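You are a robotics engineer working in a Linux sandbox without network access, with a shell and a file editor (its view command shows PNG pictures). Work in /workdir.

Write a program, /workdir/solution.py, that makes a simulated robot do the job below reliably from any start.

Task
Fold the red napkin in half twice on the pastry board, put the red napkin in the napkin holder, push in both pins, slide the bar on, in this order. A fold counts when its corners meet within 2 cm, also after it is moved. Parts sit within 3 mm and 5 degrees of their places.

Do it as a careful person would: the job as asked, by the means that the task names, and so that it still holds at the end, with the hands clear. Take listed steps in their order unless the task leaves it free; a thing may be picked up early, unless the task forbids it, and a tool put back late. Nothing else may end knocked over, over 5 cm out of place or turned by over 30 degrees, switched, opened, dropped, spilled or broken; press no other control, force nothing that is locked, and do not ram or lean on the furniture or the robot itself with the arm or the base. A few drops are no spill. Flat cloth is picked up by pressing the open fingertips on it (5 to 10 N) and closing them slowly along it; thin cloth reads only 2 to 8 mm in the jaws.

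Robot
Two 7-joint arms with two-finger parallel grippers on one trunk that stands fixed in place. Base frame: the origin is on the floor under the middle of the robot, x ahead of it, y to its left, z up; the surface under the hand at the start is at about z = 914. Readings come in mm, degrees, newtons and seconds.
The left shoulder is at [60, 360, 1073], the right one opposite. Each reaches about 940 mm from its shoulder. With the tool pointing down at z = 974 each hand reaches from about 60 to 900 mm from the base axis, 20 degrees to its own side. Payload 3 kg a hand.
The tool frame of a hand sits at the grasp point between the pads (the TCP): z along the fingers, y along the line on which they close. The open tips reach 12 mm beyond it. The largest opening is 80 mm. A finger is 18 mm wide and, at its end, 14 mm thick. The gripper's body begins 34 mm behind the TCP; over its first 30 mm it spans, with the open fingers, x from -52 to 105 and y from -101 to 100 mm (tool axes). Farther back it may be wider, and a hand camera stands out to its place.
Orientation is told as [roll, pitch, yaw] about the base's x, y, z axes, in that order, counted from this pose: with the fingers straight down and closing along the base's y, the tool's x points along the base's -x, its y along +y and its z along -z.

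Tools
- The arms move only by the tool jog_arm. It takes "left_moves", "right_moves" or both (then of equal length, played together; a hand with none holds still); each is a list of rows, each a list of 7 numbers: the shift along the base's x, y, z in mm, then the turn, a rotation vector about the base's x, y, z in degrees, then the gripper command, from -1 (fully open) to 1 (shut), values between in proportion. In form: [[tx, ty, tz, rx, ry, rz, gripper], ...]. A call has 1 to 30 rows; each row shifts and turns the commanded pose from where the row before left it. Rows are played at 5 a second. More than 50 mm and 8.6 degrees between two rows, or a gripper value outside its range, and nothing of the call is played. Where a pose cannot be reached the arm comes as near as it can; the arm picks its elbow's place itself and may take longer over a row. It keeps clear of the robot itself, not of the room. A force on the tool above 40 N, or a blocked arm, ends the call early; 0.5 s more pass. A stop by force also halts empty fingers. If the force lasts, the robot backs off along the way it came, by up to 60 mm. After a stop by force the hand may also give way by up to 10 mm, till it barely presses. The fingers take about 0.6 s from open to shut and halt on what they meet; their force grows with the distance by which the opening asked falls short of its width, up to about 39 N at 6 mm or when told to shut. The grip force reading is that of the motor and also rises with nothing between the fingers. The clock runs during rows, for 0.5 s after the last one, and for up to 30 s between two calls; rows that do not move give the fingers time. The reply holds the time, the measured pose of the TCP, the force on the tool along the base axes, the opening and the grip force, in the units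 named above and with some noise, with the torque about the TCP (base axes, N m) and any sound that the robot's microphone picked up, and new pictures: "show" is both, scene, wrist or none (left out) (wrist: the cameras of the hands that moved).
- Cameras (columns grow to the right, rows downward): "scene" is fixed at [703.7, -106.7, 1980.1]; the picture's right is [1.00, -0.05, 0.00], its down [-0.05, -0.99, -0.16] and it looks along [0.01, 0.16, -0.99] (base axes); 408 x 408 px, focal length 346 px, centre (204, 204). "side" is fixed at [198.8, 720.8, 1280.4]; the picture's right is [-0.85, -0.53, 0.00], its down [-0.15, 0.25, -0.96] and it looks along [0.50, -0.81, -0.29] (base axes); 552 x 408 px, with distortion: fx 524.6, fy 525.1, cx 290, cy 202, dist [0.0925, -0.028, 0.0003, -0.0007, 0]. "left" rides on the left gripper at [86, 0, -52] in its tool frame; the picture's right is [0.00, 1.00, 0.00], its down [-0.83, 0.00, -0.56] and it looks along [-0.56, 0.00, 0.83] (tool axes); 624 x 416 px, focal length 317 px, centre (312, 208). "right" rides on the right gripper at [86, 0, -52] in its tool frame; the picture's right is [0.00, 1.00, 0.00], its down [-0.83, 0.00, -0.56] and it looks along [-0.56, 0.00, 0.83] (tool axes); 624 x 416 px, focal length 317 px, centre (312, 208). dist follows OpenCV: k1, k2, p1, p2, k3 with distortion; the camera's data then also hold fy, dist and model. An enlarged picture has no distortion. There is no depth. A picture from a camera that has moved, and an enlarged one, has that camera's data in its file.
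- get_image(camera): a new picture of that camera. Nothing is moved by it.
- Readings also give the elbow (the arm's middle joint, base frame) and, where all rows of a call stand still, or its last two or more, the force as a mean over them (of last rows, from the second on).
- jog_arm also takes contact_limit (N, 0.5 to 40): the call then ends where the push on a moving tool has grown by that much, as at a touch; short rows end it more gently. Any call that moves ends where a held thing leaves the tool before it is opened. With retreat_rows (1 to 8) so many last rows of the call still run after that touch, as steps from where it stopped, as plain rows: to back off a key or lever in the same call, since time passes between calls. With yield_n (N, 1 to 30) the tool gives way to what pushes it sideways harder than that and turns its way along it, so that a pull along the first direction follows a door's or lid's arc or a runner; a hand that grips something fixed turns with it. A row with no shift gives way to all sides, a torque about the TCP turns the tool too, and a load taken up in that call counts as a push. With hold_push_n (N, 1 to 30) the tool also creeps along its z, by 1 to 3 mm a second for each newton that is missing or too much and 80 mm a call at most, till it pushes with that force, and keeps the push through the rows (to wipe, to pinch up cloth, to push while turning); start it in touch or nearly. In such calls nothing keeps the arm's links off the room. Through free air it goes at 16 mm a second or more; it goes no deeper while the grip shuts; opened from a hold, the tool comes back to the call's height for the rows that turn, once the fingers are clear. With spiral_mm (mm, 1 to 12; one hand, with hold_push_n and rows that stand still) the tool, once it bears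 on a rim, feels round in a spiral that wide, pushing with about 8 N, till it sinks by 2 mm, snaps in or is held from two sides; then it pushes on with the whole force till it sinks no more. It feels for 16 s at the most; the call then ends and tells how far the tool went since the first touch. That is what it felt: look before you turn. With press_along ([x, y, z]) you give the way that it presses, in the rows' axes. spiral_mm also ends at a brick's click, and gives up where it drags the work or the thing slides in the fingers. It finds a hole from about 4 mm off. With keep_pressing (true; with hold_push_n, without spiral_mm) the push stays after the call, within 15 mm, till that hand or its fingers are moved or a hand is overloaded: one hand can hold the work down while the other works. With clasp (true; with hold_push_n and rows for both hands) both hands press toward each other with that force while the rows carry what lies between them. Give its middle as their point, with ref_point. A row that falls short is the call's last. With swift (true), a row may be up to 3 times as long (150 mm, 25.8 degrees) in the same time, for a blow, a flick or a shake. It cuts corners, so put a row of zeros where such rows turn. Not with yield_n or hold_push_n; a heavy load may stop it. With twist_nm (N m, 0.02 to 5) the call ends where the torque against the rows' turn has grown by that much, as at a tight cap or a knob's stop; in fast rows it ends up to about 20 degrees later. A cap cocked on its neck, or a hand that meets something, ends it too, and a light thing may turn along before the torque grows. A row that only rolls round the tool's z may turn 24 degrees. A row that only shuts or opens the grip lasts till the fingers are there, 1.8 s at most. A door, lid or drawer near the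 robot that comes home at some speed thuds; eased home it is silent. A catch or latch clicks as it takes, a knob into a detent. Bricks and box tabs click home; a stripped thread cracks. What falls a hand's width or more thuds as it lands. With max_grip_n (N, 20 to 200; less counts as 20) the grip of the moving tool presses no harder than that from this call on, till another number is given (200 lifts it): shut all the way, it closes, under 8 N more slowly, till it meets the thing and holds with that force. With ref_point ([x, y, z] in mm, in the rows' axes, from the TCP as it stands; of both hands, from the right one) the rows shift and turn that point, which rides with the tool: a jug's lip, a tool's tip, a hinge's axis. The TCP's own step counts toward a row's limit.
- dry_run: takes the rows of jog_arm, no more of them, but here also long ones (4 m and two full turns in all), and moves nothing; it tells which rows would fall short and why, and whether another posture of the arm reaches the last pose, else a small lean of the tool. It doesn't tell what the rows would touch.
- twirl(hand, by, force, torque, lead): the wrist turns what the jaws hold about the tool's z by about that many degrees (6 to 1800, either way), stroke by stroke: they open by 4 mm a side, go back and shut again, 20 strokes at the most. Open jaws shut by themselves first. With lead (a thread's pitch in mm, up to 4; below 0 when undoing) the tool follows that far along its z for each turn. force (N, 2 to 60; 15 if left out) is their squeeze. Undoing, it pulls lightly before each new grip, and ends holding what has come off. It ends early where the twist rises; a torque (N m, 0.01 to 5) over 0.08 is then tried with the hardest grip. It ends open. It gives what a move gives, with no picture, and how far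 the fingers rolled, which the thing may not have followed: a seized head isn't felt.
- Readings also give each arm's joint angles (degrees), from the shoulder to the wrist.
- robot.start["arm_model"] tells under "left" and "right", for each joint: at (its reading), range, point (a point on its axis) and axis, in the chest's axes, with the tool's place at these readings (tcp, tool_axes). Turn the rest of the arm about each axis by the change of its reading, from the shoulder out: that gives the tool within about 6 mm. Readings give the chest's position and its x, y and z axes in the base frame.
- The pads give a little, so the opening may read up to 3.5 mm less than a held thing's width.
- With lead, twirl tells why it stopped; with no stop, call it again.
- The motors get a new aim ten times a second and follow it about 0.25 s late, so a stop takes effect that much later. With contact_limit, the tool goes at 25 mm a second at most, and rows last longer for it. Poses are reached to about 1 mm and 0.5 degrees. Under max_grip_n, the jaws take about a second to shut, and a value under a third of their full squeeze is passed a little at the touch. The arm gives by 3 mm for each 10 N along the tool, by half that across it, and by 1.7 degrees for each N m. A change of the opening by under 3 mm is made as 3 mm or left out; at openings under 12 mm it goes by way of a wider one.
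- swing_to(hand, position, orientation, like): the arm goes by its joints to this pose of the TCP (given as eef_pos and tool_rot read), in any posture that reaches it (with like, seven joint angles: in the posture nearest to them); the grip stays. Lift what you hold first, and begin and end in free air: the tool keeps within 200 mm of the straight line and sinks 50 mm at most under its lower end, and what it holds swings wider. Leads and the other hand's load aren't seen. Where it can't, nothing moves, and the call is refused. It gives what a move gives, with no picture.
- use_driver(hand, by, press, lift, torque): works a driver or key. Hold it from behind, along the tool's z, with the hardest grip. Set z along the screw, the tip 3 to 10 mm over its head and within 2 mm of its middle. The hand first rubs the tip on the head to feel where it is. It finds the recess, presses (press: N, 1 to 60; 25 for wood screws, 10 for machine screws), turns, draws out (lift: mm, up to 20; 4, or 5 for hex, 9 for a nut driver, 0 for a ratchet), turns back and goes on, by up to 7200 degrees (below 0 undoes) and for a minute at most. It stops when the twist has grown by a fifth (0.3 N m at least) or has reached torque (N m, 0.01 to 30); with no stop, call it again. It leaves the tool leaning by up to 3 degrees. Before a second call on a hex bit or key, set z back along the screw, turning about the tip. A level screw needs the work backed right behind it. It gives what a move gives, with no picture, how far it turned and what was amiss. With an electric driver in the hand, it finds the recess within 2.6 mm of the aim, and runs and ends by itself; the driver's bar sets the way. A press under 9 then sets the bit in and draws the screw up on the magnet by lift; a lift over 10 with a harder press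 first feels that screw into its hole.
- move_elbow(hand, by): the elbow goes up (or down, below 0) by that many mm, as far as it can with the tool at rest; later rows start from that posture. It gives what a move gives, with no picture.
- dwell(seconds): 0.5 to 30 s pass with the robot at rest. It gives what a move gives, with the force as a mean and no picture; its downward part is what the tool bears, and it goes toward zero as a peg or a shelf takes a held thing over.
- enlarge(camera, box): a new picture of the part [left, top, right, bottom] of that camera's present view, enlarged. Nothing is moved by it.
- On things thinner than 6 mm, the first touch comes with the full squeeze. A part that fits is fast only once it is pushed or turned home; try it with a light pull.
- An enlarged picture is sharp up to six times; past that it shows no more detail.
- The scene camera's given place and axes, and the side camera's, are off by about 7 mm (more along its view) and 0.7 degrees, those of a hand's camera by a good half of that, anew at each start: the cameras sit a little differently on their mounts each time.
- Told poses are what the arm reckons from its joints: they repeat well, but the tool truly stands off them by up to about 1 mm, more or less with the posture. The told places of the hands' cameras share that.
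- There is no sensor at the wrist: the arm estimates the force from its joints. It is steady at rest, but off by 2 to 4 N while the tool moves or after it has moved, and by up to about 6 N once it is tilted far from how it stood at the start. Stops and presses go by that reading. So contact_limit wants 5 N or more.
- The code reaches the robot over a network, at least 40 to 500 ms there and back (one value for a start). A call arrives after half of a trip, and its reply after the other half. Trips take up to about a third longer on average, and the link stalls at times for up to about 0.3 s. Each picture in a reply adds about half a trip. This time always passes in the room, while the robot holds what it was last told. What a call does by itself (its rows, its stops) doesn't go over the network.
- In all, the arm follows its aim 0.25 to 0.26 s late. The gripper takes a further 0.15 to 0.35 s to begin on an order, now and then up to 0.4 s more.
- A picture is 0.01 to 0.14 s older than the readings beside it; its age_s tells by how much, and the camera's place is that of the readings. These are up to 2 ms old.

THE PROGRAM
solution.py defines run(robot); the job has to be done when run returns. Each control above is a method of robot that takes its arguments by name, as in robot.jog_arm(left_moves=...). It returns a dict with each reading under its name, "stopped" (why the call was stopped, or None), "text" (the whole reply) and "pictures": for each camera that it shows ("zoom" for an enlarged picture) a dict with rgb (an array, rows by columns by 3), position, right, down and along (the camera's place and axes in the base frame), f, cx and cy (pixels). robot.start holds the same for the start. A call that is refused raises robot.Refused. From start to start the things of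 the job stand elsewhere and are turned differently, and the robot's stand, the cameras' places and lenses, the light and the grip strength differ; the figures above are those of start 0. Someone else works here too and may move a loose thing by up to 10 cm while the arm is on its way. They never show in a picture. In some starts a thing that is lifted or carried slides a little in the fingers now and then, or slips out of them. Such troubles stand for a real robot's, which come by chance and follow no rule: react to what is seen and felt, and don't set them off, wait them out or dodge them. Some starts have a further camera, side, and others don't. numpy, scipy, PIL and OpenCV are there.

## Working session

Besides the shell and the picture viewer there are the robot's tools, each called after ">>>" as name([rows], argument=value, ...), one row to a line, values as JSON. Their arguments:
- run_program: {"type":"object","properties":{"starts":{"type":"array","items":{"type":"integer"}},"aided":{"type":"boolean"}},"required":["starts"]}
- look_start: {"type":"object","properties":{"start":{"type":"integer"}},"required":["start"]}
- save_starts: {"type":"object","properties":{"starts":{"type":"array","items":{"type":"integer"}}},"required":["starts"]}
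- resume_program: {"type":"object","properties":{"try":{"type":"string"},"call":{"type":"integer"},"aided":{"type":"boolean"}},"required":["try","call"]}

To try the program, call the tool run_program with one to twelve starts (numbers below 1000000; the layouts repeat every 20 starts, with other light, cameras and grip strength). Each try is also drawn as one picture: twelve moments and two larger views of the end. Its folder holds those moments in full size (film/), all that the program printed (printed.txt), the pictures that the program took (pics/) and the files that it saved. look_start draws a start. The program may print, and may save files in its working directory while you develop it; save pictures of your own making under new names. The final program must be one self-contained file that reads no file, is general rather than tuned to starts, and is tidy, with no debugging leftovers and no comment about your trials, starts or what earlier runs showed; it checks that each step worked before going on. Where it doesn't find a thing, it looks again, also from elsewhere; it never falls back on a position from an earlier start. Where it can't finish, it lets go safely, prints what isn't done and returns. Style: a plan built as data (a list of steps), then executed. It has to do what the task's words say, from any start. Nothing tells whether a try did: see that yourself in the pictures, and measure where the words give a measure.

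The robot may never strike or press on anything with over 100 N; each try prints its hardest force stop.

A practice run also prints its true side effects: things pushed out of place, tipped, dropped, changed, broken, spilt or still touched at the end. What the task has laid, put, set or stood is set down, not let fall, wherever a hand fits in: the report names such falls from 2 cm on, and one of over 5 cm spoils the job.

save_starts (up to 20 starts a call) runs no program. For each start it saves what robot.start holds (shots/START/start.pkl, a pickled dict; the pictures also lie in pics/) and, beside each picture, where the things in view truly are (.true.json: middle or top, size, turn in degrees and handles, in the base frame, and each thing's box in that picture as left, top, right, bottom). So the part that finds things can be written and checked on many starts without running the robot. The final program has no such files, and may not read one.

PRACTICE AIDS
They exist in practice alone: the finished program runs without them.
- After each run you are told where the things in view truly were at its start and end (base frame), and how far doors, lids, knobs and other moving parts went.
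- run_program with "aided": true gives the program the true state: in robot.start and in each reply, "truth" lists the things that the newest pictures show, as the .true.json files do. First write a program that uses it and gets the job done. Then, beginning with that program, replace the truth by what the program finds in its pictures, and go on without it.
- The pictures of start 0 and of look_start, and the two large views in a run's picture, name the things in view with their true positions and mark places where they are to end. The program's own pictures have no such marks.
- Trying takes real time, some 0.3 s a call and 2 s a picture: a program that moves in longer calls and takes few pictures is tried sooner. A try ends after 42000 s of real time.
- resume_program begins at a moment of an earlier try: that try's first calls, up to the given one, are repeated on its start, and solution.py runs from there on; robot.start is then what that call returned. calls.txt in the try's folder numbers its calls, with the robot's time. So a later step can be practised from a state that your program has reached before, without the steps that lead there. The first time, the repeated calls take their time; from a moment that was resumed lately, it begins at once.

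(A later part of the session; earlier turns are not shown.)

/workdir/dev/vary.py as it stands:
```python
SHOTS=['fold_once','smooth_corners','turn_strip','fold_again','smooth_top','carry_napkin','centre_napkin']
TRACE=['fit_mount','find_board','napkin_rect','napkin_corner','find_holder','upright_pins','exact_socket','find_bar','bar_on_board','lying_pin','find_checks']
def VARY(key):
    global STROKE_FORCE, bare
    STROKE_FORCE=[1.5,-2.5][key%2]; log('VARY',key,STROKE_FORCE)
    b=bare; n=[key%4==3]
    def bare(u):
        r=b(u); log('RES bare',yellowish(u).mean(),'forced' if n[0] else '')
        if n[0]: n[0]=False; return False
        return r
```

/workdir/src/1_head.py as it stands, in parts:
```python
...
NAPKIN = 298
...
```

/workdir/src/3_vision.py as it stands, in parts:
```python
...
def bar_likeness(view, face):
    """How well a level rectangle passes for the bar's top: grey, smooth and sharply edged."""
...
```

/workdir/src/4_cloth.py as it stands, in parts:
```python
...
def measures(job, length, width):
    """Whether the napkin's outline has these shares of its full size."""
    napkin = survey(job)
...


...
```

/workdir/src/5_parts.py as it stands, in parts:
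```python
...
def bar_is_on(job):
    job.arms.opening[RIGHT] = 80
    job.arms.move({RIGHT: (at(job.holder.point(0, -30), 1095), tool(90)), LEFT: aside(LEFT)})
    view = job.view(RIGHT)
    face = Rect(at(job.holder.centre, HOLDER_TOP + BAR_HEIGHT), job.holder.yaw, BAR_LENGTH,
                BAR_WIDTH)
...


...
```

```bash
cd /workdir && cat src/5_parts.py src/6_plan.py; cat build.py dev/vary.py dev/spy.py dev/lib.py
```

```text
# ---------------------------------------------------------------- the pins and the bar

CARRY = COUNTER + 34    # the height at which a part's underside clears what lies on the counter
PIN_HOLD = 45           # from a pin's foot to the TCP
BAR_HOLD = 15           # from the bar's underside to the TCP
PIN_SHOWING = PIN_LENGTH - SOCKET_DEPTH
LEFT_SPOTS = [(700, 350), (620, 450), (790, 430), (600, 290), (790, 250), (690, 530)]
OTHER_SPOTS = [(680, 120), (680, -80), (660, -260), (660, -420), (830, 60), (830, -200)]


def relay(job):
    """A spot on the board that both hands reach."""
    return job.board.point(70 - BOARD_SIZE / 2)


def socket(job, end):
    return at(job.holder.point(end * PIN_SPACING / 2), HOLDER_TOP)


def search(job, spots, z, finder):
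    """Hold the nearer hand over one spot after another till finder(hand) gives something."""
    for spot in spots:
        hand, p = LEFT if spot[1] > 0 else RIGHT, at(spot, z)
        job.arms.opening[hand] = 80
        with suppress(Failed):
            job.arms.move({hand: (p, reaching(hand, p + 40 * X, -90 * SIDE[hand])),
                           OTHER[hand]: aside(OTHER[hand])})
            return hand, finder(hand)
    raise Failed("the part is nowhere to be seen")


def nearest(points, p, within, name):
    best = min(points, key=lambda q: norm((q - p)[:2]), default=None)
    if best is None or norm((best - p)[:2]) > within:
        raise Failed(f"{name} is not where it should be")
    return best


def exact_socket(view, guess):
    return nearest(find_rings([view], Rect(guess, 0, 40, 40), 0.2), guess, 8, "the socket")


def lower(job, hand, z, limit=7, step=2):
    """Go down toward a height till something is met. Gives the height that is reached."""
    arms = job.arms
    arms.attempt({hand: (at(arms.aim[hand][0], z), None)}, step, contact_limit=limit)
    return arms.pos(hand)[2]


def check_width(job, hand, width):
    if not width - 3.5 < job.arms.gap(hand) < width + 2:
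        raise Failed(f"the part is not in the {hand} hand")


def take(job, hand, width, z):
    """Shut the fingers on a part and lift it."""
    job.arms.jaws([hand], 0)
    check_width(job, hand, width)
    job.arms.move({hand: (at(job.arms.aim[hand][0], z), None)}, step=12)


def let_go(job, hand, rise):
    job.arms.jaws([hand], max(32, job.arms.gap(hand) + 10))
    job.arms.shift({hand: rise * Z}, step=20)


def set_on_board(job, hand, hold):
    """Set down at the relay spot a part whose underside is so far below the TCP."""
    arms, spot, width = job.arms, relay(job), job.arms.gap(hand)
    arms.move({hand: (at(spot, arms.aim[hand][0][2]), tool(job.board.yaw - 90 * SIDE[hand]))}, 30)
    arms.move({hand: (spot + (hold + 9) * Z, None)}, step=15)
    check_width(job, hand, width)
    lower(job, hand, COUNTER + hold - 4, limit=8)
    let_go(job, hand, 45)


def grip_pin(job, hand, foot, height):
    """Home in on an upright pin, take it by its top and lift it clear."""
    arms, top = job.arms, foot[2] + height
    arms.opening[hand] = 32
    for _ in range(4):
        arms.move({hand: (at(foot, top + 32), tool(-90 * SIDE[hand]))})
        feet = upright_pins(job.view(hand), foot[2], height)
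        guess, foot = foot, nearest(feet, foot, 150, "the pin")
        if norm(foot - guess) < 8:
            break
    arms.move({hand: (at(foot, top + 17), None)}, step=20)
    arms.settle([hand])
    arms.move({hand: (at(foot, top - PIN_LENGTH + PIN_HOLD), None)}, step=15)
    take(job, hand, 2 * PIN_RADIUS, CARRY + PIN_HOLD)


def look_for_lying_pin(job, hand):
    views = []
    for by in (-35, 70):
        job.arms.shift({hand: by * X})
        views.append(job.view(hand))
    return lying_pin(*views)


def reach_down(job, hand, spot, axes, opening):
    """Bring the open fingertips down beside a lying pin. Tells whether they got low enough."""
    arms, drop = job.arms, tip_drop(axes, opening)
    arms.opening[hand] = opening
    arms.move({hand: (spot + 75 * Z, axes)})
    arms.move({hand: (spot + (drop + 26) * Z, None)}, step=20)
    arms.settle([hand])
    tips = lower(job, hand, spot[2] + drop - 14, step=3) - drop
    arms.move({hand: (arms.pos(hand) + 0.7 * Z, None)})
    return tips < spot[2] + 2


def bring_lying_pin(job, hand, pin):
    """Take a lying pin by its ends, beside whatever it has rolled against, to the board."""
    yaw = wrap(pin.yaw, 180) - 90 * SIDE[hand]
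    for beside in (0, 7, -7):
        if reach_down(job, hand, pin.point(0, beside), reaching(hand, pin.centre, yaw), 68):
            take(job, hand, PIN_LENGTH, CARRY + TIP)
            return set_on_board(job, hand, TIP)
    raise Failed("the fingers do not get down to the pin")


def stand_up_pin(job, hand, pin):
    """Take a lying pin by one end and swing the hand till the pin stands near the board's edge."""
    arms, side, lean = job.arms, SIDE[hand], 12
    yaw = wrap(pin.yaw + 110 * side, 180) - 110 * side
    if not reach_down(job, hand, pin.centre - 22 * toward(yaw), tool(yaw, lean), 28):
        raise Failed("the fingers do not get down to the pin")
    take(job, hand, 2 * PIN_RADIUS, BOARD_TOP + 30)
    spot = job.board.point(25 - BOARD_SIZE / 2, 40 * side)
    arms.move({hand: (spot + 30 * Z, tool(180, lean))})
    arms.move({hand: (spot + 58 * Z, tool(180, lean - 45))})
    arms.move({hand: (spot + 62 * Z, tool(180, lean - 90))})
    arms.settle([hand])
    lower(job, hand, BOARD_TOP + 38, limit=6, step=1)
    arms.jaws([hand], 32)
    arms.move({hand: (spot + vec(-25, 0, 56), spot + vec(-25, 0, 120), None)}, step=15)
    arms.move({hand: (spot + 130 * Z, tool(180))})
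    arms.move({hand: (spot + 130 * Z, tool(-90 * side))})


def recover_pin(job):
    """Stand a pin that got away on the board again. Tells whether there was one."""
    for _ in range(3):
        if any(upright_pins(view, BOARD_TOP, PIN_LENGTH) for view in look_at_board(job)):
            return True
        try:
            hand, pin = search(job, [job.stray, *OTHER_SPOTS, *LEFT_SPOTS], 1060,
                               partial(look_for_lying_pin, job))
        except Failed:
            return False
        job.stray = relay(job)
        if job.board.margin(pin.centre) > 35 and norm(pin.centre - job.stray) < 60:
            stand_up_pin(job, hand, pin)
        else:
            bring_lying_pin(job, hand, pin)
    return True


def fetch_pin(job):
    """The left hand draws a pin from the block and stands it on the board."""
    if job.stray is not None and recover_pin(job):
        return
    height = PIN_LENGTH - BLOCK_DEPTH
    hand, foot = search(job, LEFT_SPOTS, 1100, lambda h: nearest(
        upright_pins(job.view(h), BLOCK_TOP, height), relay(job), 800, "the pin"))
    grip_pin(job, hand, foot, height)
    set_on_board(job, hand, PIN_HOLD)


def insert_pin(job, end):
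    """The right hand takes the pin from the board and feeds it into a socket."""
    arms, rim, goal = job.arms, HOLDER_TOP + PIN_HOLD, socket(job, end)
    arms.move({LEFT: aside(LEFT), RIGHT: (at(relay(job) - 100 * Y, 1040), tool(90))})
    grip_pin(job, RIGHT, relay(job), PIN_LENGTH)
    for _ in range(3):
        arms.move({RIGHT: (at(goal, rim + 28), None)}, step=30)
        view, guess = job.view(RIGHT), goal
        rings = find_rings([view], Rect(guess, 0, 240, 240), 1.0)
        goal = exact_socket(view, nearest(rings, guess, 112, "the socket"))
        if norm(goal - guess) < 8:
            break
    arms.move({RIGHT: (at(goal, rim + 6), None)}, step=15)
    arms.settle([RIGHT])
    check_width(job, RIGHT, 2 * PIN_RADIUS)
    if lower(job, RIGHT, rim - SOCKET_DEPTH + 2) > rim - 5:
        arms.feel_in(RIGHT)
    if arms.pos(RIGHT)[2] > rim - 5:
        raise Failed("the pin does not enter its socket")
    let_go(job, RIGHT, 45)


def pin_stands(job, end):
    """Whether a pin stands in the near (-1) or the far socket."""
    feet = upright_pins(look_for_holder(job), HOLDER_TOP, PIN_SHOWING)
    return any(norm(foot - socket(job, end)) < 10 for foot in feet)


def push_pin_home(job, end):
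    """Press on the pin's head with shut fingers; their height tells whether it is home."""
    arms, head = job.arms, socket(job, end) + PIN_SHOWING * Z
    arms.opening[RIGHT] = 0
    arms.move({RIGHT: (head + (TIP + 20) * Z, tool(90))})
    proud = lower(job, RIGHT, head[2] + TIP - 12, limit=26, step=3) - TIP - head[2]
    arms.shift({RIGHT: 40 * Z})
    if not -5 < proud < 2:
        raise Failed(f"the pin's head is {proud:.0f} mm from its place")


def grip_bar(job, hand, bar, yaw):
    arms = job.arms
    arms.opening[hand] = 32
    arms.move({hand: (bar.centre + 60 * Z, tool(yaw))})
    arms.move({hand: (bar.centre + 38 * Z, None)})
    arms.settle([hand])
    z = bar.centre[2] + BAR_HOLD
    if lower(job, hand, z, limit=10, step=5) > z + 5:
        raise Failed("the fingers do not get round the bar")
    take(job, hand, BAR_WIDTH, max(CARRY + BAR_HOLD, z + 20))


def fetch_bar(job):
    """Lay the bar across the board."""
    arms, spots, levels = job.arms, LEFT_SPOTS, [COUNTER]
    if job.stray is not None:
        look_at_board(job)
        spots, levels = [job.stray, *OTHER_SPOTS, *spots], [COUNTER, BOARD_TOP, HOLDER_TOP]

    def close_look(hand):
        bar = find_bar(job.view(hand), levels)
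        for _ in range(3):
            across = wrap(bar.yaw + 90 + 45 * SIDE[hand], 180) - 45 * SIDE[hand]
            p = bar.centre - 30 * toward(across) + 125 * Z
            arms.move({hand: (p, reaching(hand, p, across))})
            guess, bar = bar, find_bar(job.view(hand), levels, bar.centre)
            if norm(bar.centre - guess.centre) < 15:
                return bar
        raise Failed("the bar is not where it seemed to be")

    hand, bar = search(job, spots, 1120, close_look)
    if norm(bar.centre - relay(job)) > 20 or abs(wrap(bar.yaw - 90, 180)) > 15:
        grip_bar(job, hand, bar, wrap(bar.yaw + 60 * SIDE[hand], 180) - 60 * SIDE[hand])
        set_on_board(job, hand, BAR_HOLD)


def slide_bar_on(job):
    """The right hand takes the bar from the board and lowers it over both pins.

    Bar and pins are each seen a quarter turn before the hand's pose at them, so that what is
    left of the camera's error cancels.
    """
    arms, spot, home = job.arms, relay(job), HOLDER_TOP + BAR_HOLD
    above = home + PIN_SHOWING + 10
    arms.opening[RIGHT] = 32
    arms.move({LEFT: aside(LEFT), RIGHT: (at(spot - 120 * Y, 1040), tool(50))})
    arms.move({RIGHT: (spot + vec(-35, 0, BAR_HEIGHT + 68), tool(0))})
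    bar = bar_on_board(job.view(RIGHT), spot)
    grip_bar(job, RIGHT, bar, wrap(bar.yaw - 90, 180) + 90)
    arms.move({RIGHT: (at(bar.centre - 30 * Y, above), at(job.holder.point(0, -40), above),
                       tool(job.holder.yaw + 90))}, step=30)
    view = job.view(RIGHT)
    job.holder = find_holder([view])
    near, far = [exact_socket(view, socket(job, end)) for end in (-1, 1)]
    arms.move({RIGHT: (at((near + far) / 2, above - 2), tool(heading(far - near) + 180))})
    arms.settle([RIGHT])
    check_width(job, RIGHT, BAR_WIDTH)
    if lower(job, RIGHT, home - 4, limit=9) > home + 4:
        arms.feel_in(RIGHT)
    if arms.pos(RIGHT)[2] > home + 12:
        raise Failed("the bar does not slide down the pins")
    let_go(job, RIGHT, 60)


def bar_is_on(job):
    job.arms.opening[RIGHT] = 80
    job.arms.move({RIGHT: (at(job.holder.point(0, -30), 1095), tool(90)), LEFT: aside(LEFT)})
    view = job.view(RIGHT)
    face = Rect(at(job.holder.centre, HOLDER_TOP + BAR_HEIGHT), job.holder.yaw, BAR_LENGTH,
                BAR_WIDTH)
    return bar_likeness(view, face) > 4.5


def stand_clear(job):
    job.arms.opening.update(dict.fromkeys(HANDS, 80))
    job.arms.move({h: aside(h) for h in HANDS})


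# ---------------------------------------------------------------- the plan

class Step(NamedTuple):
    """Actions to run in turn, and again if one fails or the goal is not seen to be reached."""
    name: str
    actions: list
    goal: Optional[Callable] = None
    tries: int = 3


PLAN = [
    Step("calibrate the hand cameras", [calibrate]),
    Step("lay the napkin square on the board", [square_up], lies_square),
    Step("fold the napkin in half", [fold_once, smooth_corners],
         partial(measures, length=0.5, width=1)),
    Step("turn the napkin", [turn_strip], lies_lengthwise),
    Step("fold the napkin in half again", [fold_again, smooth_top],
         partial(measures, length=0.5, width=0.5)),
    Step("put the napkin in the holder", [survey, look_for_holder, carry_napkin]),
    Step("centre the napkin in the holder", [centre_napkin], centred_in_holder),
    Step("put in the far pin", [fetch_pin, partial(insert_pin, end=1)],
         partial(pin_stands, end=1), tries=6),
    Step("push the far pin home", [look_for_holder, partial(push_pin_home, end=1)]),
    Step("put in the near pin", [fetch_pin, partial(insert_pin, end=-1)],
         partial(pin_stands, end=-1), tries=6),
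    Step("push the near pin home", [look_for_holder, partial(push_pin_home, end=-1)]),
    Step("slide the bar on", [fetch_bar, slide_bar_on], bar_is_on, tries=6),
    Step("take the hands away", [stand_clear]),
]


def back_off(job):
    """Set down whatever is held, let go and raise the hands."""
    arms = job.arms
    for hand in HANDS:
        gap = arms.gap(hand)
        if arms.opening[hand] == 0:
            job.stray = arms.pos(hand)
        if arms.holds(hand) and gap > 6.5:
            hold = PIN_HOLD if gap < 12 else BAR_HOLD
            with suppress(Failed):
                arms.move({hand: (at(arms.pos(hand), HOLDER_TOP + 65), None)}, step=10)
                set_on_board(job, hand, hold)
            job.stray = arms.pos(hand)
        if arms.holds(hand):
            lower(job, hand, COUNTER + TIP, step=4)
        arms.jaws([hand], min(80, arms.gap(hand) + 30))
        arms.attempt({hand: (at(arms.pos(hand), max(arms.pos(hand)[2], 1040)), None)})


def carry_out(job, step):
    """Tells whether the step's goal was reached."""
    job.stray = None
    for tries_left in range(step.tries, -1, -1):
        try:
            if step.goal and step.goal(job):
                return True
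            if tries_left:
                for action in step.actions:
                    action(job)
                if not step.goal:
                    return True
        except (Failed, job.robot.Refused) as trouble:
            print(f"{step.name}: {trouble}")
            back_off(job)
    return False


def run(robot):
    job = Job(robot)
    for number, step in enumerate(PLAN):
        if not carry_out(job, step):
            print("Not done:", "; ".join(left.name for left in PLAN[number:]))
            return
    print("Done.")
"""build.py final | dev [first last [statefile]]"""
import sys,glob
src=''.join(open(f).read() for f in sorted(glob.glob('/workdir/src/[0-9]_*.py')))
a=sys.argv[1:]
if a[0]=='dev':
    st=open(a[3],'rb').read() if len(a)>3 else None
    src+=f"\n\nFIRST,LAST,STATE={a[1] if len(a)>1 else 0},{a[2] if len(a)>2 else 99},{st!r}\n"+open('/workdir/dev/vary.py').read()+open('/workdir/dev/spy.py').read()
compile(src,'solution.py','exec'); open('/workdir/solution.py','w').write(src); print(len(src.splitlines()),'lines')
TRACE=['fit_mount','find_board','napkin_rect','napkin_corner','find_holder','upright_pins','exact_socket','find_bar','bar_on_board','lying_pin','find_checks']
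def VARY(key):
    global STROKE_FORCE, bare
    STROKE_FORCE=[1.5,-2.5][key%2]; log('VARY',key,STROKE_FORCE)
    b=bare; n=[key%4==3]
    def bare(u):
        r=b(u); log('RES bare',yellowish(u).mean(),'forced' if n[0] else '')
        if n[0]: n[0]=False; return False
        return r


# ======== practice harness
import time, pickle, traceback, sys
np.set_printoptions(precision=1, suppress=True, linewidth=250)
_LOG = open("log.txt", "w")
def log(*a): print(*a, file=_LOG, flush=True)
def _s(v): return ','.join(f"{x:.1f}".rstrip('0').rstrip('.') for x in v)
def _r(r): return None if r is None else f"[{_s(r.centre[:2])} yaw {r.yaw:.1f} {r.length:.0f}x{r.width:.0f}]"
class Spy:
    def __init__(s, r):
        s.r = r; s.Refused = r.Refused; s.n = 0; s.tag = 'x'; s.seen = {}; s.start = r.start
        if 'left_eef_pos' not in s.start: s.start = r.dwell(seconds=.5)
        s.cams = r.start.get('pictures', {}); s.note(r.start)
    def note(s, L):
        T = {}
        for t in L.get('truth') or []:
            n = t['name']
            if n == 'red napkin': T[n] = ' '.join(_s(c) for c in t['own_corners']) + f" top {t['top_z']} open {t['lies_open']}"; s.nap = t
            elif n in ('brass pin', 'weight bar', 'pin block', 'bottle stopper'): T[n] = T.get(n, '') + f"{_s(t['centre'])} y{t['yaw']} t{t['tilt']}; "
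            elif n in ('pastry board', 'napkin holder') and 'top' in t: T[n] = f"{_s(t['top'])} y{t['yaw']}"
        for n, v in T.items():
            if s.seen.get(n) != v: log('      T', n, v)
        s.seen.update(T)
    def get_image(s, **k):
        s.n += 1; L = s.last = s.r.get_image(**k); s.note(L); return L
    def __getattr__(s, name):
        def call(**k):
            s.n += 1; t = time.time(); L = getattr(s.r, name)(**k)
            hs = [h for h in HANDS if h + '_moves' in k] or HANDS
            if 'left_eef_pos' in L:
                log(f"  #{s.n} t={L['t']:.1f}/{time.time()-t:.0f}", *[f"| {h[0]} {_s(L[h+'_eef_pos'])} r{_s(np.round(L[h+'_tool_rot']))} F{_s(L[h+'_contact_force'])} g{L[h+'_finger_gap']}" for h in hs], {a: b for a, b in k.items() if 'moves' not in a} or '', L['stopped'] or '')
            for ln in L['text'].splitlines():
                if not ln.startswith(('t:', 'left_', 'right_', 'chest', 'left joints allow', 'right joints allow', 'stops so far', 'hardest press')): log('   >>', ln[:260])
            return L
        return call
    def shot(s, name, job):
        cam = 'side' if 'side' in s.cams else 'scene'
        if cam not in s.cams: return s.get_image(camera='scene')
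        p = s.cams[cam]; c = job.napkin.centre; e = max(job.napkin.length, job.napkin.width) / 2 + 25
        d = np.array([[c[0] + x, c[1] + y, z] for x in (-e, e) for y in (-e, e) for z in (920, 960)]) - p['position']; z = d @ p['along']
        uv = np.c_[p['cx'] + p['f'] * (d @ p['right']) / z, p['cy'] + p['f'] * (d @ p['down']) / z]; h, w = p['rgb'].shape[:2]
        box = [int(x) for x in (*np.clip(uv.min(0), 0, [w - 20, h - 20]), *np.clip(uv.max(0), 20, [w, h]))]
        s.n += 1; L = s.r.enlarge(camera=cam, box=box); s.note(L)
        cv2.imwrite(f's_{name}.png', L['pictures']['zoom']['rgb'][:, :, ::-1])
_view = Job.view
def _v(job, hand):
    v = _view(job, hand); s = job.robot; name = f"v{s.n:03d}_{s.tag}_{hand[0]}"; log('    view', name)
    cv2.imwrite(name + '.png', v.rgb[:, :, ::-1])
    pickle.dump(dict(args=(s.last['pictures'][hand], job.arms.pose(hand), job.arms.gap(hand), job.mount[hand], job.stone[hand]), truth=s.last.get('truth'), board=job.board and tuple(job.board), holder=job.holder and tuple(job.holder)), open(name + '.pkl', 'wb'))
    return v
Job.view = _v
def _trace(name):
    f = globals()[name]
    def g(*a, **k):
        try: r = f(*a, **k)
        except Failed as e: log('    ?', name, 'FAILED', e); raise
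        log('    =', name, _r(r) if isinstance(r, Rect) else np.round(r, 1).tolist() if r is not None else None); return r
    globals()[name] = g
for _n in TRACE: _trace(_n)
def _wrap(action):
    name = getattr(action, '__name__', None) or action.func.__name__
    def g(job):
        s = job.robot; s.tag = name; log('ACT', name)
        try:
            r = action(job)
            if isinstance(r, (bool, np.bool_)): log('GOAL', name, r, _r(job.napkin))
            return r
        except Exception as e: log('FAIL', name, repr(e), '' if isinstance(e, Failed) else traceback.format_exc()); raise
        finally:
            if name in SHOTS and job.napkin is not None and hasattr(s, 'nap'):
                s.shot(name, job); O = np.array(s.nap['own_corners'])
                D = np.linalg.norm(O[:, None] - O, axis=2)
                log('RES', name, f"03 {_s(O[0]-O[3])} 12 {_s(O[1]-O[2])}" if D.max() > 100 else f"spread {D.max():.0f} " + ' '.join(_s(c) for c in (O - O[2])))
    return g
_carry = carry_out
def carry_out(job, step):
    log('STEP', step.name, 'call', job.robot.n)
    pickle.dump({k: (('R',) + tuple(v) if isinstance(v, Rect) else v) for k, v in vars(job).items() if k not in ('robot', 'arms', 'surveyed')}, open(f'state_{job.robot.n}.pkl', 'wb'))
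    return _carry(job, step._replace(actions=[_wrap(a) for a in step.actions], goal=step.goal and _wrap(step.goal)))
_run = run
def run(robot):
    global PLAN
    B = [t['top'] for t in robot.start.get('truth') or [] if t['name'] == 'pastry board' and 'top' in t]
    key = int(np.argmin(np.linalg.norm(np.array([(809,14),(807,-32),(792,6),(743,17),(716,43),(730,24),(807,-38),(784,-22),(794,11),(714,13),(730,17),(736,26),(786,19),(763,-20),(817,-31),(754,20),(787,7),(742,14),(775,18),(768,18)]) - B[0][:2], axis=1))) if B else 0
    t0 = time.time(); VARY(key)
    if STATE:
        init = Job.__init__
        def again(job, r):
            init(job, r); vars(job).update({k: Rect(*v[1:]) if isinstance(v, tuple) and v[0] == 'R' else v for k, v in pickle.loads(STATE).items()})
        Job.__init__ = again
    PLAN = PLAN[FIRST:LAST]
    _run(Spy(robot)); log('END real', round(time.time() - t0))
import sys,pickle,glob,time
exec(''.join(open(f).read() for f in sorted(glob.glob('/workdir/src/[0-9]_*.py'))).replace('    if best < 4','    global BEST; BEST=(best,bar)\n    if best < 4'))
np.set_printoptions(precision=1,suppress=True,linewidth=200)
def load(f):
    d=pickle.load(open(f,'rb')); v=View(*d['args']); v.truth=d['truth'] or []; v.board=d['board'] and Rect(*d['board']); v.holder=d['holder'] and Rect(*d['holder']); v.pose=d['args'][1]; v.name=f.split('start')[1][:-4]; return v
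def true(v,n,k='centre'): return [t for t in v.truth if t['name']==n and k in t]
def tr(f,*a,**k):
    try: return f(*a,**k)
    except Failed as e: return None
```

```bash
cd /workdir && python3 - <<'E'
import re
p='dev/vary.py'; s=open(p).read()
if 'SHOTS' not in s:
    s="SHOTS=['fold_once','smooth_corners','turn_strip','fold_again','smooth_top','carry_napkin','centre_napkin']\n"+s
open(p,'w').write(s)
p='src/4_cloth.py'; s=open(p).read()
s=s.replace("""    return max(abs(napkin.length - length * NAPKIN), abs(napkin.width - width * NAPKIN)) < 16
""","""    return all(-28 < size - share * NAPKIN < 14
               for size, share in ((napkin.length, length), (napkin.width, width)))
""")
open(p,'w').write(s)
p='src/5_parts.py'; s=open(p).read()
s=s.replace("return bar_likeness(view, face) > 4.5","return bar_likeness(view, face) > 2")
open(p,'w').write(s)
E
grep -n "28 < size" src/4_cloth.py; grep -n "face) > 2" src/5_parts.py; head -2 dev/vary.py; python3 build.py dev; nproc; free -g; ls runs
```

```text
83:    return all(-28 < size - share * NAPKIN < 14
280:    return bar_likeness(view, face) > 2
SHOTS=['fold_once','smooth_corners','turn_strip','fold_again','smooth_top','carry_napkin','centre_napkin']
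TRACE=['fit_mount','find_board','napkin_rect','napkin_corner','find_holder','upright_pins','exact_socket','find_bar','bar_on_board','lying_pin','find_checks']
1443 lines
2
               total        used        free      shared  buff/cache   available
Mem:               3           0           3           0           0           3
Swap:              0           0           0
002_start0
003_start10
003_start13
003_start3
003_start5
004_start10
004_start13
004_start15
004_start17
004_start3
004_start5
005_start17
005_start3
005_start4
005_start9
006_start0
006_start1
006_start17
006_start4
007_start10
007_start13
007_start17
007_start19
008_start17
009_start17
010_start0
010_start1
010_start17
010_start4
011_start17
012_start0
012_start1
012_start17
012_start4
013_start0
013_start17
014_start20
014_start21
014_start24
014_start27
014_start29
014_start37
```

>>> run_program(starts=[22,23,25,26,28,31], aided=true)

```text
start 22: the program ran to its end; ended at 376 s after 272 calls; force stops 0; side effects: none; picture: runs/015_start22/film.png
truly, at the start (base frame, mm): red napkin middle [750.0, 35.0, 927.0], its own corners [[593.0, 166.0, 915.0], [612.0, -114.0, 927.0], [908.0, -101.0, 927.0], [887.0, 192.0, 926.0]], 97% lying open; pastry board top [792.0, 6.0, 926.0], turned -91.0 degrees; napkin holder top [690.0, -300.0, 922.0], turned 0.0 degrees; weight bar middle [701.0, 310.0, 923.0], turned 5.0 degrees; brass pin middle [705.0, 397.0, 946.0], turned -71.0 degrees; brass pin middle [752.0, 413.0, 946.0], turned -71.0 degrees; bottle stopper middle [661.0, 253.0, 924.0], turned -174.0 degrees; napkin holder middle [690.0, -300.0, 927.0], turned 0.0 degrees; pin block middle [728.0, 405.0, 924.0], turned 19.0 degrees; pastry board middle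 [792.0, 6.0, 920.0], turned -91.0 degrees; cutlery drawer middle [736.0, -255.0, 786.0], slid to 0.0 (shut 0.0, open 380.0)
truly, at the end (base frame, mm): red napkin middle [695.0, -294.0, 926.0], its own corners [[766.0, -233.0, 930.0], [755.0, -227.0, 925.0], [759.0, -214.0, 923.0], [758.0, -237.0, 937.0]], 25% lying open; pastry board top [796.0, 7.0, 926.0], turned -91.0 degrees; napkin holder top [691.0, -302.0, 922.0], turned 0.0 degrees; weight bar middle [691.0, -302.0, 949.0], turned 0.0 degrees; brass pin middle [807.0, -302.0, 950.0], turned -75.0 degrees; brass pin middle [575.0, -301.0, 950.0], turned -75.0 degrees; napkin holder middle [691.0, -302.0, 927.0], turned 0.0 degrees; bottle stopper middle [661.0, 253.0, 924.0], turned -174.0 degrees; pin block middle [727.0, 405.0, 924.0], turned 19.0 degrees; cutlery drawer middle [736.0, -255.0, 786.0], slid to 0.0 (shut 0.0, open 380.0); towel drawer middle [737.0, 172.0, 787.0], slid to 0.0 (shut 0.0, open 380.0); wrap drawer middle [740.0, 527.0, 789.0], slid to 0.0 (shut 0.0, open 380.0); pastry board middle [796.0, 7.0, 920.0], turned -91.0 degrees; tea towel middle [960.0, 501.0, 917.0], its own corners [[793.0, 615.0, 915.0], [795.0, 611.0, 917.0], [802.0, 612.0, 918.0], [807.0, 612.0, 920.0]], 27% lying open
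truly, parts that move: cutlery drawer slides from 0 (shut) to 380 (open) mm: 0 at the start, 0 to 0 on the way, 0 at the end; towel drawer slides from 0 (shut) to 380 (open) mm: 0 at the start, 0 to 0 on the way, 0 at the end; wrap drawer slides from 0 (shut) to 380 (open) mm: 0 at the start, 0 to 0 on the way, 0 at the end
put in the far pin: the pin does not enter its socket
Done.

start 23: the program ran to its end; ended at 204 s after 170 calls; force stops 0; side effects: none; picture: runs/015_start23/film.png
truly, at the start (base frame, mm): red napkin middle [757.0, 26.0, 928.0], its own corners [[609.0, 171.0, 927.0], [607.0, -110.0, 927.0], [903.0, -122.0, 927.0], [907.0, 171.0, 927.0]], 98% lying open; pastry board top [743.0, 17.0, 926.0], turned -89.0 degrees; napkin holder top [690.0, -300.0, 922.0], turned 0.0 degrees; weight bar middle [683.0, 329.0, 923.0], turned -3.0 degrees; brass pin middle [636.0, 402.0, 946.0], turned -103.0 degrees; brass pin middle [685.0, 391.0, 946.0], turned -103.0 degrees; pin block middle [661.0, 397.0, 924.0], turned -13.0 degrees; bottle stopper middle [661.0, 254.0, 924.0], turned -174.0 degrees; napkin holder middle [690.0, -300.0, 927.0], turned 0.0 degrees; pastry board middle [743.0, 17.0, 920.0], turned -89.0 degrees
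truly, at the end (base frame, mm): red napkin middle [644.0, 75.0, 924.0], its own corners [[520.0, 145.0, 925.0], [793.0, 111.0, 934.0], [802.0, 115.0, 927.0], [526.0, 159.0, 922.0]], 49% lying open; pastry board top [760.0, 5.0, 926.0], turned -88.0 degrees; napkin holder top [690.0, -300.0, 922.0], turned 0.0 degrees; weight bar middle [683.0, 329.0, 923.0], turned -3.0 degrees; brass pin middle [636.0, 402.0, 946.0], turned -103.0 degrees; brass pin middle [685.0, 391.0, 946.0], turned -103.0 degrees; bottle stopper middle [661.0, 254.0, 924.0], turned -174.0 degrees; pastry board middle [760.0, 5.0, 920.0], turned -88.0 degrees; napkin holder middle [690.0, -300.0, 927.0], turned 0.0 degrees; pin block middle [661.0, 397.0, 924.0], turned -13.0 degrees; towel drawer middle [737.0, 172.0, 787.0], slid to 0.0 (shut 0.0, open 380.0); cutlery drawer middle [736.0, -255.0, 786.0], slid to 0.0 (shut 0.0, open 380.0)
truly, parts that move: cutlery drawer slides from 0 (shut) to 380 (open) mm: 0 at the start, 0 to 0 on the way, 0 at the end; towel drawer slides from 0 (shut) to 380 (open) mm: 0 at the start, 0 to 0 on the way, 0 at the end; wrap drawer slides from 0 (shut) to 380 (open) mm: 0 at the start, 0 to 0 on the way, 0 at the end
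fold the napkin in half again: the napkin's corner is not where it was
fold the napkin in half again: the right hand holds nothing
fold the napkin in half again: the lower layer stays behind
Not done: fold the napkin in half again; put the napkin in the holder; centre the napkin in the holder; put in the far pin; push the far pin home; put in the near pin; push the near pin home; slide the bar on; take the hands away

start 25: the program ran to its end; ended at 396 s after 305 calls; force stops 0; side effects: none; picture: runs/015_start25/film.png
truly, at the start (base frame, mm): red napkin middle [722.0, 29.0, 928.0], its own corners [[573.0, 172.0, 927.0], [573.0, -108.0, 927.0], [869.0, -119.0, 927.0], [871.0, 175.0, 927.0]], 96% lying open; pastry board top [730.0, 24.0, 926.0], turned -93.0 degrees; napkin holder top [690.0, -300.0, 922.0], turned 0.0 degrees; weight bar middle [722.0, 313.0, 923.0], turned 5.0 degrees; brass pin middle [602.0, 401.0, 946.0], turned -60.0 degrees; brass pin middle [646.0, 426.0, 946.0], turned -60.0 degrees; napkin holder middle [690.0, -300.0, 927.0], turned 0.0 degrees; bottle stopper middle [661.0, 253.0, 924.0], turned -174.0 degrees; pin block middle [624.0, 414.0, 924.0], turned 30.0 degrees; pastry board middle [730.0, 24.0, 920.0], turned -93.0 degrees; cutlery drawer middle [736.0, -255.0, 786.0], slid to 0.0 (shut 0.0, open 380.0)
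truly, at the end (base frame, mm): red napkin middle [690.0, -300.0, 927.0], its own corners [[762.0, -237.0, 929.0], [758.0, -235.0, 929.0], [758.0, -224.0, 923.0], [757.0, -242.0, 936.0]], 25% lying open; pastry board top [733.0, 24.0, 926.0], turned -93.0 degrees; napkin holder top [690.0, -301.0, 922.0], turned 0.0 degrees; weight bar middle [688.0, -302.0, 949.0], turned 0.0 degrees; brass pin middle [805.0, -302.0, 950.0], turned -64.0 degrees; brass pin middle [573.0, -301.0, 950.0], turned -75.0 degrees; pin block middle [622.0, 413.0, 924.0], turned 30.0 degrees; napkin holder middle [690.0, -301.0, 927.0], turned 0.0 degrees; bottle stopper middle [661.0, 253.0, 924.0], turned -174.0 degrees; cutlery drawer middle [736.0, -255.0, 786.0], slid to 0.0 (shut 0.0, open 380.0); towel drawer middle [737.0, 172.0, 787.0], slid to 0.0 (shut 0.0, open 380.0); pastry board middle [733.0, 24.0, 920.0], turned -93.0 degrees; tea towel middle [960.0, 501.0, 917.0], its own corners [[793.0, 615.0, 915.0], [795.0, 611.0, 917.0], [802.0, 612.0, 918.0], [807.0, 612.0, 920.0]], 27% lying open
truly, parts that move: cutlery drawer slides from 0 (shut) to 380 (open) mm: 0 at the start, 0 to 0 on the way, 0 at the end; towel drawer slides from 0 (shut) to 380 (open) mm: 0 at the start, 0 to 0 on the way, 0 at the end; wrap drawer slides from 0 (shut) to 380 (open) mm: 0 at the start, 0 to 0 on the way, 0 at the end
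put in the near pin: stopped in row 1 (right hand): the held thing left the tool; the commanded pose is now the measured one
slide the bar on: stopped in row 3 (left hand): the held thing left the tool; the commanded pose is now the measured one
Done.

start 26: the program ran to its end; ended at 378 s after 278 calls; force stops 0; side effects: none; picture: runs/015_start26/film.png
truly, at the start (base frame, mm): red napkin middle [724.0, -9.0, 926.0], its own corners [[575.0, 132.0, 915.0], [579.0, -149.0, 915.0], [873.0, -154.0, 927.0], [870.0, 140.0, 927.0]], 97% lying open; pastry board top [807.0, -38.0, 926.0], turned -90.0 degrees; napkin holder top [690.0, -350.0, 922.0], turned 0.0 degrees; weight bar middle [669.0, 257.0, 923.0], turned 4.0 degrees; brass pin middle [705.0, 327.0, 946.0], turned -57.0 degrees; brass pin middle [747.0, 354.0, 946.0], turned -57.0 degrees; bottle stopper middle [661.0, 203.0, 924.0], turned -174.0 degrees; napkin holder middle [690.0, -350.0, 927.0], turned 0.0 degrees; pin block middle [726.0, 341.0, 924.0], turned 33.0 degrees; pastry board middle [807.0, -38.0, 920.0], turned -90.0 degrees; cutlery drawer middle [736.0, -305.0, 786.0], slid to 0.0 (shut 0.0, open 380.0)
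truly, at the end (base frame, mm): red napkin middle [688.0, -345.0, 925.0], its own corners [[761.0, -283.0, 935.0], [753.0, -278.0, 924.0], [758.0, -276.0, 923.0], [748.0, -281.0, 938.0]], 26% lying open; pastry board top [812.0, -38.0, 926.0], turned -90.0 degrees; napkin holder top [689.0, -352.0, 922.0], turned 0.0 degrees; weight bar middle [689.0, -352.0, 949.0], turned 0.0 degrees; brass pin middle [804.0, -352.0, 950.0], turned -44.0 degrees; brass pin middle [573.0, -352.0, 950.0], turned -43.0 degrees; napkin holder middle [689.0, -352.0, 927.0], turned 0.0 degrees; pin block middle [726.0, 341.0, 924.0], turned 33.0 degrees; bottle stopper middle [661.0, 203.0, 924.0], turned -174.0 degrees; cutlery drawer middle [736.0, -305.0, 786.0], slid to 0.0 (shut 0.0, open 380.0); wrap drawer middle [740.0, 477.0, 789.0], slid to 0.0 (shut 0.0, open 380.0); towel drawer middle [737.0, 122.0, 787.0], slid to 0.0 (shut 0.0, open 380.0); pastry board middle [812.0, -38.0, 920.0], turned -90.0 degrees; tea towel middle [960.0, 451.0, 917.0], its own corners [[793.0, 565.0, 915.0], [795.0, 561.0, 917.0], [802.0, 562.0, 918.0], [807.0, 562.0, 920.0]], 27% lying open
truly, parts that move: cutlery drawer slides from 0 (shut) to 380 (open) mm: 0 at the start, 0 to 0 on the way, 0 at the end; towel drawer slides from 0 (shut) to 380 (open) mm: 0 at the start, 0 to 0 on the way, 0 at the end; wrap drawer slides from 0 (shut) to 380 (open) mm: 0 at the start, 0 to 0 on the way, 0 at the end
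Done.

start 28: the program ran to its end; ended at 655 s after 425 calls; force stops 0; side effects: none; picture: runs/015_start28/film.png
truly, at the start (base frame, mm): red napkin middle [757.0, 6.0, 927.0], its own corners [[610.0, 152.0, 927.0], [606.0, -129.0, 924.0], [901.0, -144.0, 927.0], [908.0, 149.0, 927.0]], 98% lying open; pastry board top [794.0, 11.0, 926.0], turned -88.0 degrees; napkin holder top [690.0, -300.0, 922.0], turned 0.0 degrees; weight bar middle [708.0, 317.0, 923.0], turned 4.0 degrees; brass pin middle [576.0, 423.0, 946.0], turned -117.0 degrees; brass pin middle [621.0, 401.0, 946.0], turned -117.0 degrees; pin block middle [598.0, 412.0, 924.0], turned -27.0 degrees; bottle stopper middle [661.0, 253.0, 924.0], turned -174.0 degrees; napkin holder middle [690.0, -300.0, 927.0], turned 0.0 degrees; pastry board middle [794.0, 11.0, 920.0], turned -88.0 degrees
truly, at the end (base frame, mm): red napkin middle [693.0, -306.0, 926.0], its own corners [[764.0, -241.0, 927.0], [761.0, -241.0, 926.0], [762.0, -233.0, 923.0], [752.0, -242.0, 935.0]], 24% lying open; pastry board top [799.0, 8.0, 926.0], turned -88.0 degrees; napkin holder top [690.0, -300.0, 922.0], turned 0.0 degrees; weight bar middle [695.0, 4.0, 935.0], turned -88.0 degrees; brass pin middle [574.0, -300.0, 950.0], turned -114.0 degrees; brass pin middle [806.0, -300.0, 950.0], turned -113.0 degrees; napkin holder middle [690.0, -300.0, 927.0], turned 0.0 degrees; pin block middle [598.0, 412.0, 924.0], turned -27.0 degrees; bottle stopper middle [661.0, 253.0, 924.0], turned -174.0 degrees; cutlery drawer middle [736.0, -255.0, 786.0], slid to 0.0 (shut 0.0, open 380.0); towel drawer middle [737.0, 172.0, 787.0], slid to 0.0 (shut 0.0, open 380.0); wrap drawer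 middle [740.0, 527.0, 789.0], slid to 0.0 (shut 0.0, open 380.0); pastry board middle [799.0, 8.0, 920.0], turned -88.0 degrees; tea towel middle [960.0, 501.0, 917.0], its own corners [[793.0, 615.0, 915.0], [795.0, 611.0, 917.0], [802.0, 612.0, 918.0], [807.0, 612.0, 920.0]], 27% lying open
truly, parts that move: cutlery drawer slides from 0 (shut) to 380 (open) mm: 0 at the start, 0 to 0 on the way, 0 at the end; towel drawer slides from 0 (shut) to 380 (open) mm: 0 at the start, 0 to 0 on the way, 0 at the end; wrap drawer slides from 0 (shut) to 380 (open) mm: 0 at the start, 0 to 0 on the way, 0 at the end
slide the bar on: the fingers do not get round the bar
slide the bar on: the napkin holder's sockets are not in view
slide the bar on: the napkin holder's sockets are not in view
slide the bar on: the napkin holder's sockets are not in view
slide the bar on: the napkin holder's sockets are not in view
slide the bar on: the napkin holder's sockets are not in view
Not done: slide the bar on; take the hands away

start 31: the program ran to its end; ended at 247 s after 174 calls; force stops 0; side effects: none; picture: runs/015_start31/film.png
truly, at the start (base frame, mm): red napkin middle [728.0, 9.0, 928.0], its own corners [[563.0, 133.0, 927.0], [596.0, -146.0, 927.0], [892.0, -120.0, 927.0], [858.0, 172.0, 927.0]], 98% lying open; pastry board top [736.0, 25.0, 926.0], turned -88.0 degrees; napkin holder top [690.0, -300.0, 922.0], turned 0.0 degrees; weight bar middle [727.0, 319.0, 923.0], turned 6.0 degrees; brass pin middle [599.0, 405.0, 946.0], turned -109.0 degrees; brass pin middle [647.0, 388.0, 946.0], turned -109.0 degrees; napkin holder middle [690.0, -300.0, 927.0], turned 0.0 degrees; pin block middle [623.0, 396.0, 924.0], turned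 -19.0 degrees; bottle stopper middle [661.0, 253.0, 924.0], turned -174.0 degrees; pastry board middle [736.0, 25.0, 920.0], turned -88.0 degrees; cutlery drawer middle [736.0, -255.0, 786.0], slid to 0.0 (shut 0.0, open 380.0)
truly, at the end (base frame, mm): red napkin middle [632.0, 78.0, 924.0], its own corners [[530.0, 160.0, 932.0], [788.0, 105.0, 935.0], [791.0, 111.0, 927.0], [516.0, 174.0, 914.0]], 48% lying open; pastry board top [749.0, 16.0, 926.0], turned -88.0 degrees; napkin holder top [690.0, -300.0, 922.0], turned 0.0 degrees; weight bar middle [727.0, 319.0, 923.0], turned 6.0 degrees; brass pin middle [599.0, 405.0, 946.0], turned -109.0 degrees; brass pin middle [647.0, 388.0, 946.0], turned -109.0 degrees; bottle stopper middle [661.0, 253.0, 924.0], turned -174.0 degrees; napkin holder middle [690.0, -300.0, 927.0], turned 0.0 degrees; pastry board middle [749.0, 16.0, 920.0], turned -88.0 degrees; pin block middle [623.0, 396.0, 924.0], turned -19.0 degrees; towel drawer middle [737.0, 172.0, 787.0], slid to 0.0 (shut 0.0, open 380.0)
truly, parts that move: cutlery drawer slides from 0 (shut) to 380 (open) mm: 0 at the start, 0 to 0 on the way, 0 at the end; towel drawer slides from 0 (shut) to 380 (open) mm: 0 at the start, 0 to 0 on the way, 0 at the end; wrap drawer slides from 0 (shut) to 380 (open) mm: 0 at the start, 0 to 0 on the way, 0 at the end
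fold the napkin in half again: the right hand holds nothing
fold the napkin in half again: the lower layer stays behind
fold the napkin in half again: the napkin does not lie folded in half
Not done: fold the napkin in half again; put the napkin in the holder; centre the napkin in the holder; put in the far pin; push the far pin home; put in the near pin; push the near pin home; slide the bar on; take the hands away
```

```bash
cd /workdir; for d in runs/015*; do echo == $d; grep -E "^(VARY|RES|FAIL|END)|>>" $d/log.txt | cut -c1-200; done
```

```text
== runs/015_start22
VARY 2 1.5
RES fold_once 03 -20,-10,13 12 -26,13,10
RES smooth_corners 03 -5,-2,5 12 -15,6,2
RES turn_strip 03 1,-5,5 12 -9,-14,2
RES bare 1.0 
RES fold_again spread 40 3,-10,15 -10,-11,1 0,0,0 -19,-33,11
RES smooth_top spread 22 5,-12,7 -6,-5,3 0,0,0 -3,-17,14
RES carry_napkin spread 28 8,-19,7 -3,-13,2 0,0,0 -1,-24,14
RES centre_napkin spread 28 8,-20,7 -4,-14,2 0,0,0 -1,-24,14
   >> stopped in row 9 (left hand): the force on the tool changed by as much as was asked; the commanded pose now lies on the row's line, as far along as the tool got
   >> stopped in row 7 (right hand): the force on the tool changed by as much as was asked; the commanded pose now lies on the row's line, as far along as the tool got
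   >> the right tool went since the first touch: [-0.1, 0.4, -2.6]
FAIL insert_pin Failed('the pin does not enter its socket') 
   >> stopped in row 3 (right hand): the force on the tool changed by as much as was asked; the commanded pose now lies on the row's line, as far along as the tool got
   >> stopped in row 9 (left hand): the force on the tool changed by as much as was asked; the commanded pose now lies on the row's line, as far along as the tool got
   >> stopped in row 9 (left hand): the force on the tool changed by as much as was asked; the commanded pose now lies on the row's line, as far along as the tool got
END real 2163
== runs/015_start23
VARY 3 -2.5
RES fold_once 03 -18,-17,14 12 -29,15,13
RES smooth_corners 03 -5,-1,8 12 -9,4,7
RES turn_strip 03 1,-5,8 12 -5,-8,7
RES bare 1.0 forced
FAIL fold_again Failed("the napkin's corner is not where it was") 
RES fold_again 03 10,-16,10 12 -6,-7,7
RES bare 0.9652777777777778 
FAIL fold_again Failed('the right hand holds nothing') 
RES fold_again 03 1,0,3 12 -6,-7,7
   >> stopped in row 5 (left hand): the force on the tool changed by as much as was asked; the commanded pose now lies on the row's line, as far along as the tool got
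RES bare 0.25972222222222224 
RES bare 0.0 
RES bare 0.0 
FAIL fold_again Failed('the lower layer stays behind') 
RES fold_again 03 -6,-14,3 12 -9,-4,7
END real 1488
== runs/015_start25
VARY 5 -2.5
RES fold_once 03 -13,-28,17 12 -22,9,10
RES smooth_corners 03 1,-4,8 12 -11,0,9
RES turn_strip 03 4,0,8 12 -2,-11,8
RES bare 1.0 
RES fold_again spread 34 -3,-4,12 -2,-8,7 0,0,0 -19,-26,11
RES smooth_top spread 15 2,-2,6 1,-6,4 0,0,0 -3,-6,13
RES carry_napkin spread 22 5,-13,6 2,-12,6 0,0,0 0,-18,13
RES centre_napkin spread 22 4,-13,6 0,-11,6 0,0,0 -1,-18,13
   >> stopped in row 8 (left hand): the force on the tool changed by as much as was asked; the commanded pose now lies on the row's line, as far along as the tool got
   >> stopped in row 9 (left hand): the force on the tool changed by as much as was asked; the commanded pose now lies on the row's line, as far along as the tool got
   >> stopped in row 1 (right hand): the held thing left the tool; the commanded pose is now the measured one
FAIL insert_pin Failed('stopped in row 1 (right hand): the held thing left the tool; the commanded pose is now the measured one') 
   >> stopped in row 3 (left hand): the held thing left the tool; the commanded pose is now the measured one
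FAIL fetch_bar Failed('stopped in row 3 (left hand): the held thing left the tool; the commanded pose is now the measured one') 
   >> stopped in row 8 (left hand): the force on the tool changed by as much as was asked; the commanded pose now lies on the row's line, as far along as the tool got
   >> stopped in row 26 (right hand): the force on the tool changed by as much as was asked; the commanded pose now lies on the row's line, as far along as the tool got
END real 2141
== runs/015_start26
VARY 6 1.5
RES fold_once 03 -7,-5,8 12 -35,20,24
RES smooth_corners 03 -2,1,0 12 -5,12,8
RES turn_strip 03 -1,-2,0 12 -13,-3,9
RES bare 1.0 
RES fold_again spread 34 -7,-13,20 -11,-1,4 0,0,0 -25,-20,11
RES smooth_top spread 20 1,-6,12 -6,-1,1 0,0,0 -12,-4,15
RES carry_napkin spread 19 3,-6,12 -5,-2,1 0,0,0 -10,-5,15
RES centre_napkin spread 19 3,-7,12 -5,-2,1 0,0,0 -10,-5,15
   >> stopped in row 9 (left hand): the force on the tool changed by as much as was asked; the commanded pose now lies on the row's line, as far along as the tool got
   >> stopped in row 9 (left hand): the force on the tool changed by as much as was asked; the commanded pose now lies on the row's line, as far along as the tool got
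   >> stopped in row 9 (left hand): the force on the tool changed by as much as was asked; the commanded pose now lies on the row's line, as far along as the tool got
   >> stopped in row 8 (right hand): the force on the tool changed by as much as was asked; the commanded pose now lies on the row's line, as far along as the tool got
   >> the right tool went since the first touch: [0.9, 0.6, -1.8]
END real 2425
== runs/015_start28
VARY 8 1.5
RES fold_once 03 -15,-8,10 12 -19,25,14
RES smooth_corners 03 -6,3,6 12 -4,11,14
RES turn_strip 03 -3,-6,6 12 -12,-4,14
RES bare 1.0 
RES fold_again spread 28 -4,3,9 -8,0,6 0,0,0 -24,-8,13
RES smooth_top spread 17 3,-1,4 -2,-1,3 0,0,0 -10,-4,13
RES carry_napkin spread 18 4,-8,4 0,-8,3 0,0,0 -8,-10,12
RES centre_napkin spread 18 2,-8,4 -1,-8,3 0,0,0 -10,-9,12
   >> stopped in row 9 (left hand): the force on the tool changed by as much as was asked; the commanded pose now lies on the row's line, as far along as the tool got
   >> stopped in row 9 (left hand): the force on the tool changed by as much as was asked; the commanded pose now lies on the row's line, as far along as the tool got
   >> stopped in row 4 (left hand): the force on the tool changed by as much as was asked; the commanded pose now lies on the row's line, as far along as the tool got
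FAIL fetch_bar Failed('the fingers do not get round the bar') 
   >> stopped in row 10 (left hand): the force on the tool changed by as much as was asked; the commanded pose now lies on the row's line, as far along as the tool got
FAIL slide_bar_on Failed("the napkin holder's sockets are not in view") 
   >> stopped in row 8 (right hand): the force on the tool changed by as much as was asked; the commanded pose now lies on the row's line, as far along as the tool got
FAIL slide_bar_on Failed("the napkin holder's sockets are not in view") 
   >> stopped in row 9 (right hand): the force on the tool changed by as much as was asked; the commanded pose now lies on the row's line, as far along as the tool got
FAIL slide_bar_on Failed("the napkin holder's sockets are not in view") 
   >> stopped in row 9 (right hand): the force on the tool changed by as much as was asked; the commanded pose now lies on the row's line, as far along as the tool got
FAIL slide_bar_on Failed("the napkin holder's sockets are not in view") 
   >> stopped in row 8 (right hand): the force on the tool changed by as much as was asked; the commanded pose now lies on the row's line, as far along as the tool got
FAIL slide_bar_on Failed("the napkin holder's sockets are not in view") 
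   >> stopped in row 8 (right hand): the force on the tool changed by as much as was asked; the commanded pose now lies on the row's line, as far along as the tool got
END real 3256
== runs/015_start31
VARY 11 -2.5
RES fold_once 03 -5,-14,17 12 -30,5,13
RES smooth_corners 03 4,-5,2 12 -8,-4,8
RES turn_strip 03 5,3,2 12 2,-9,8
RES bare 1.0 forced
RES bare 0.9763888888888889 
FAIL fold_again Failed('the right hand holds nothing') 
RES fold_again 03 2,13,22 12 0,-8,8
   >> stopped in row 5 (left hand): the force on the tool changed by as much as was asked; the commanded pose now lies on the row's line, as far along as the tool got
RES bare 0.1875 
RES bare 0.0 
RES bare 0.0 
FAIL fold_again Failed('the lower layer stays behind') 
RES fold_again 03 14,-14,18 12 -3,-6,8
FAIL fold_again Failed('the napkin does not lie folded in half') 
RES fold_again 03 14,-14,18 12 -3,-6,8
END real 1723
```

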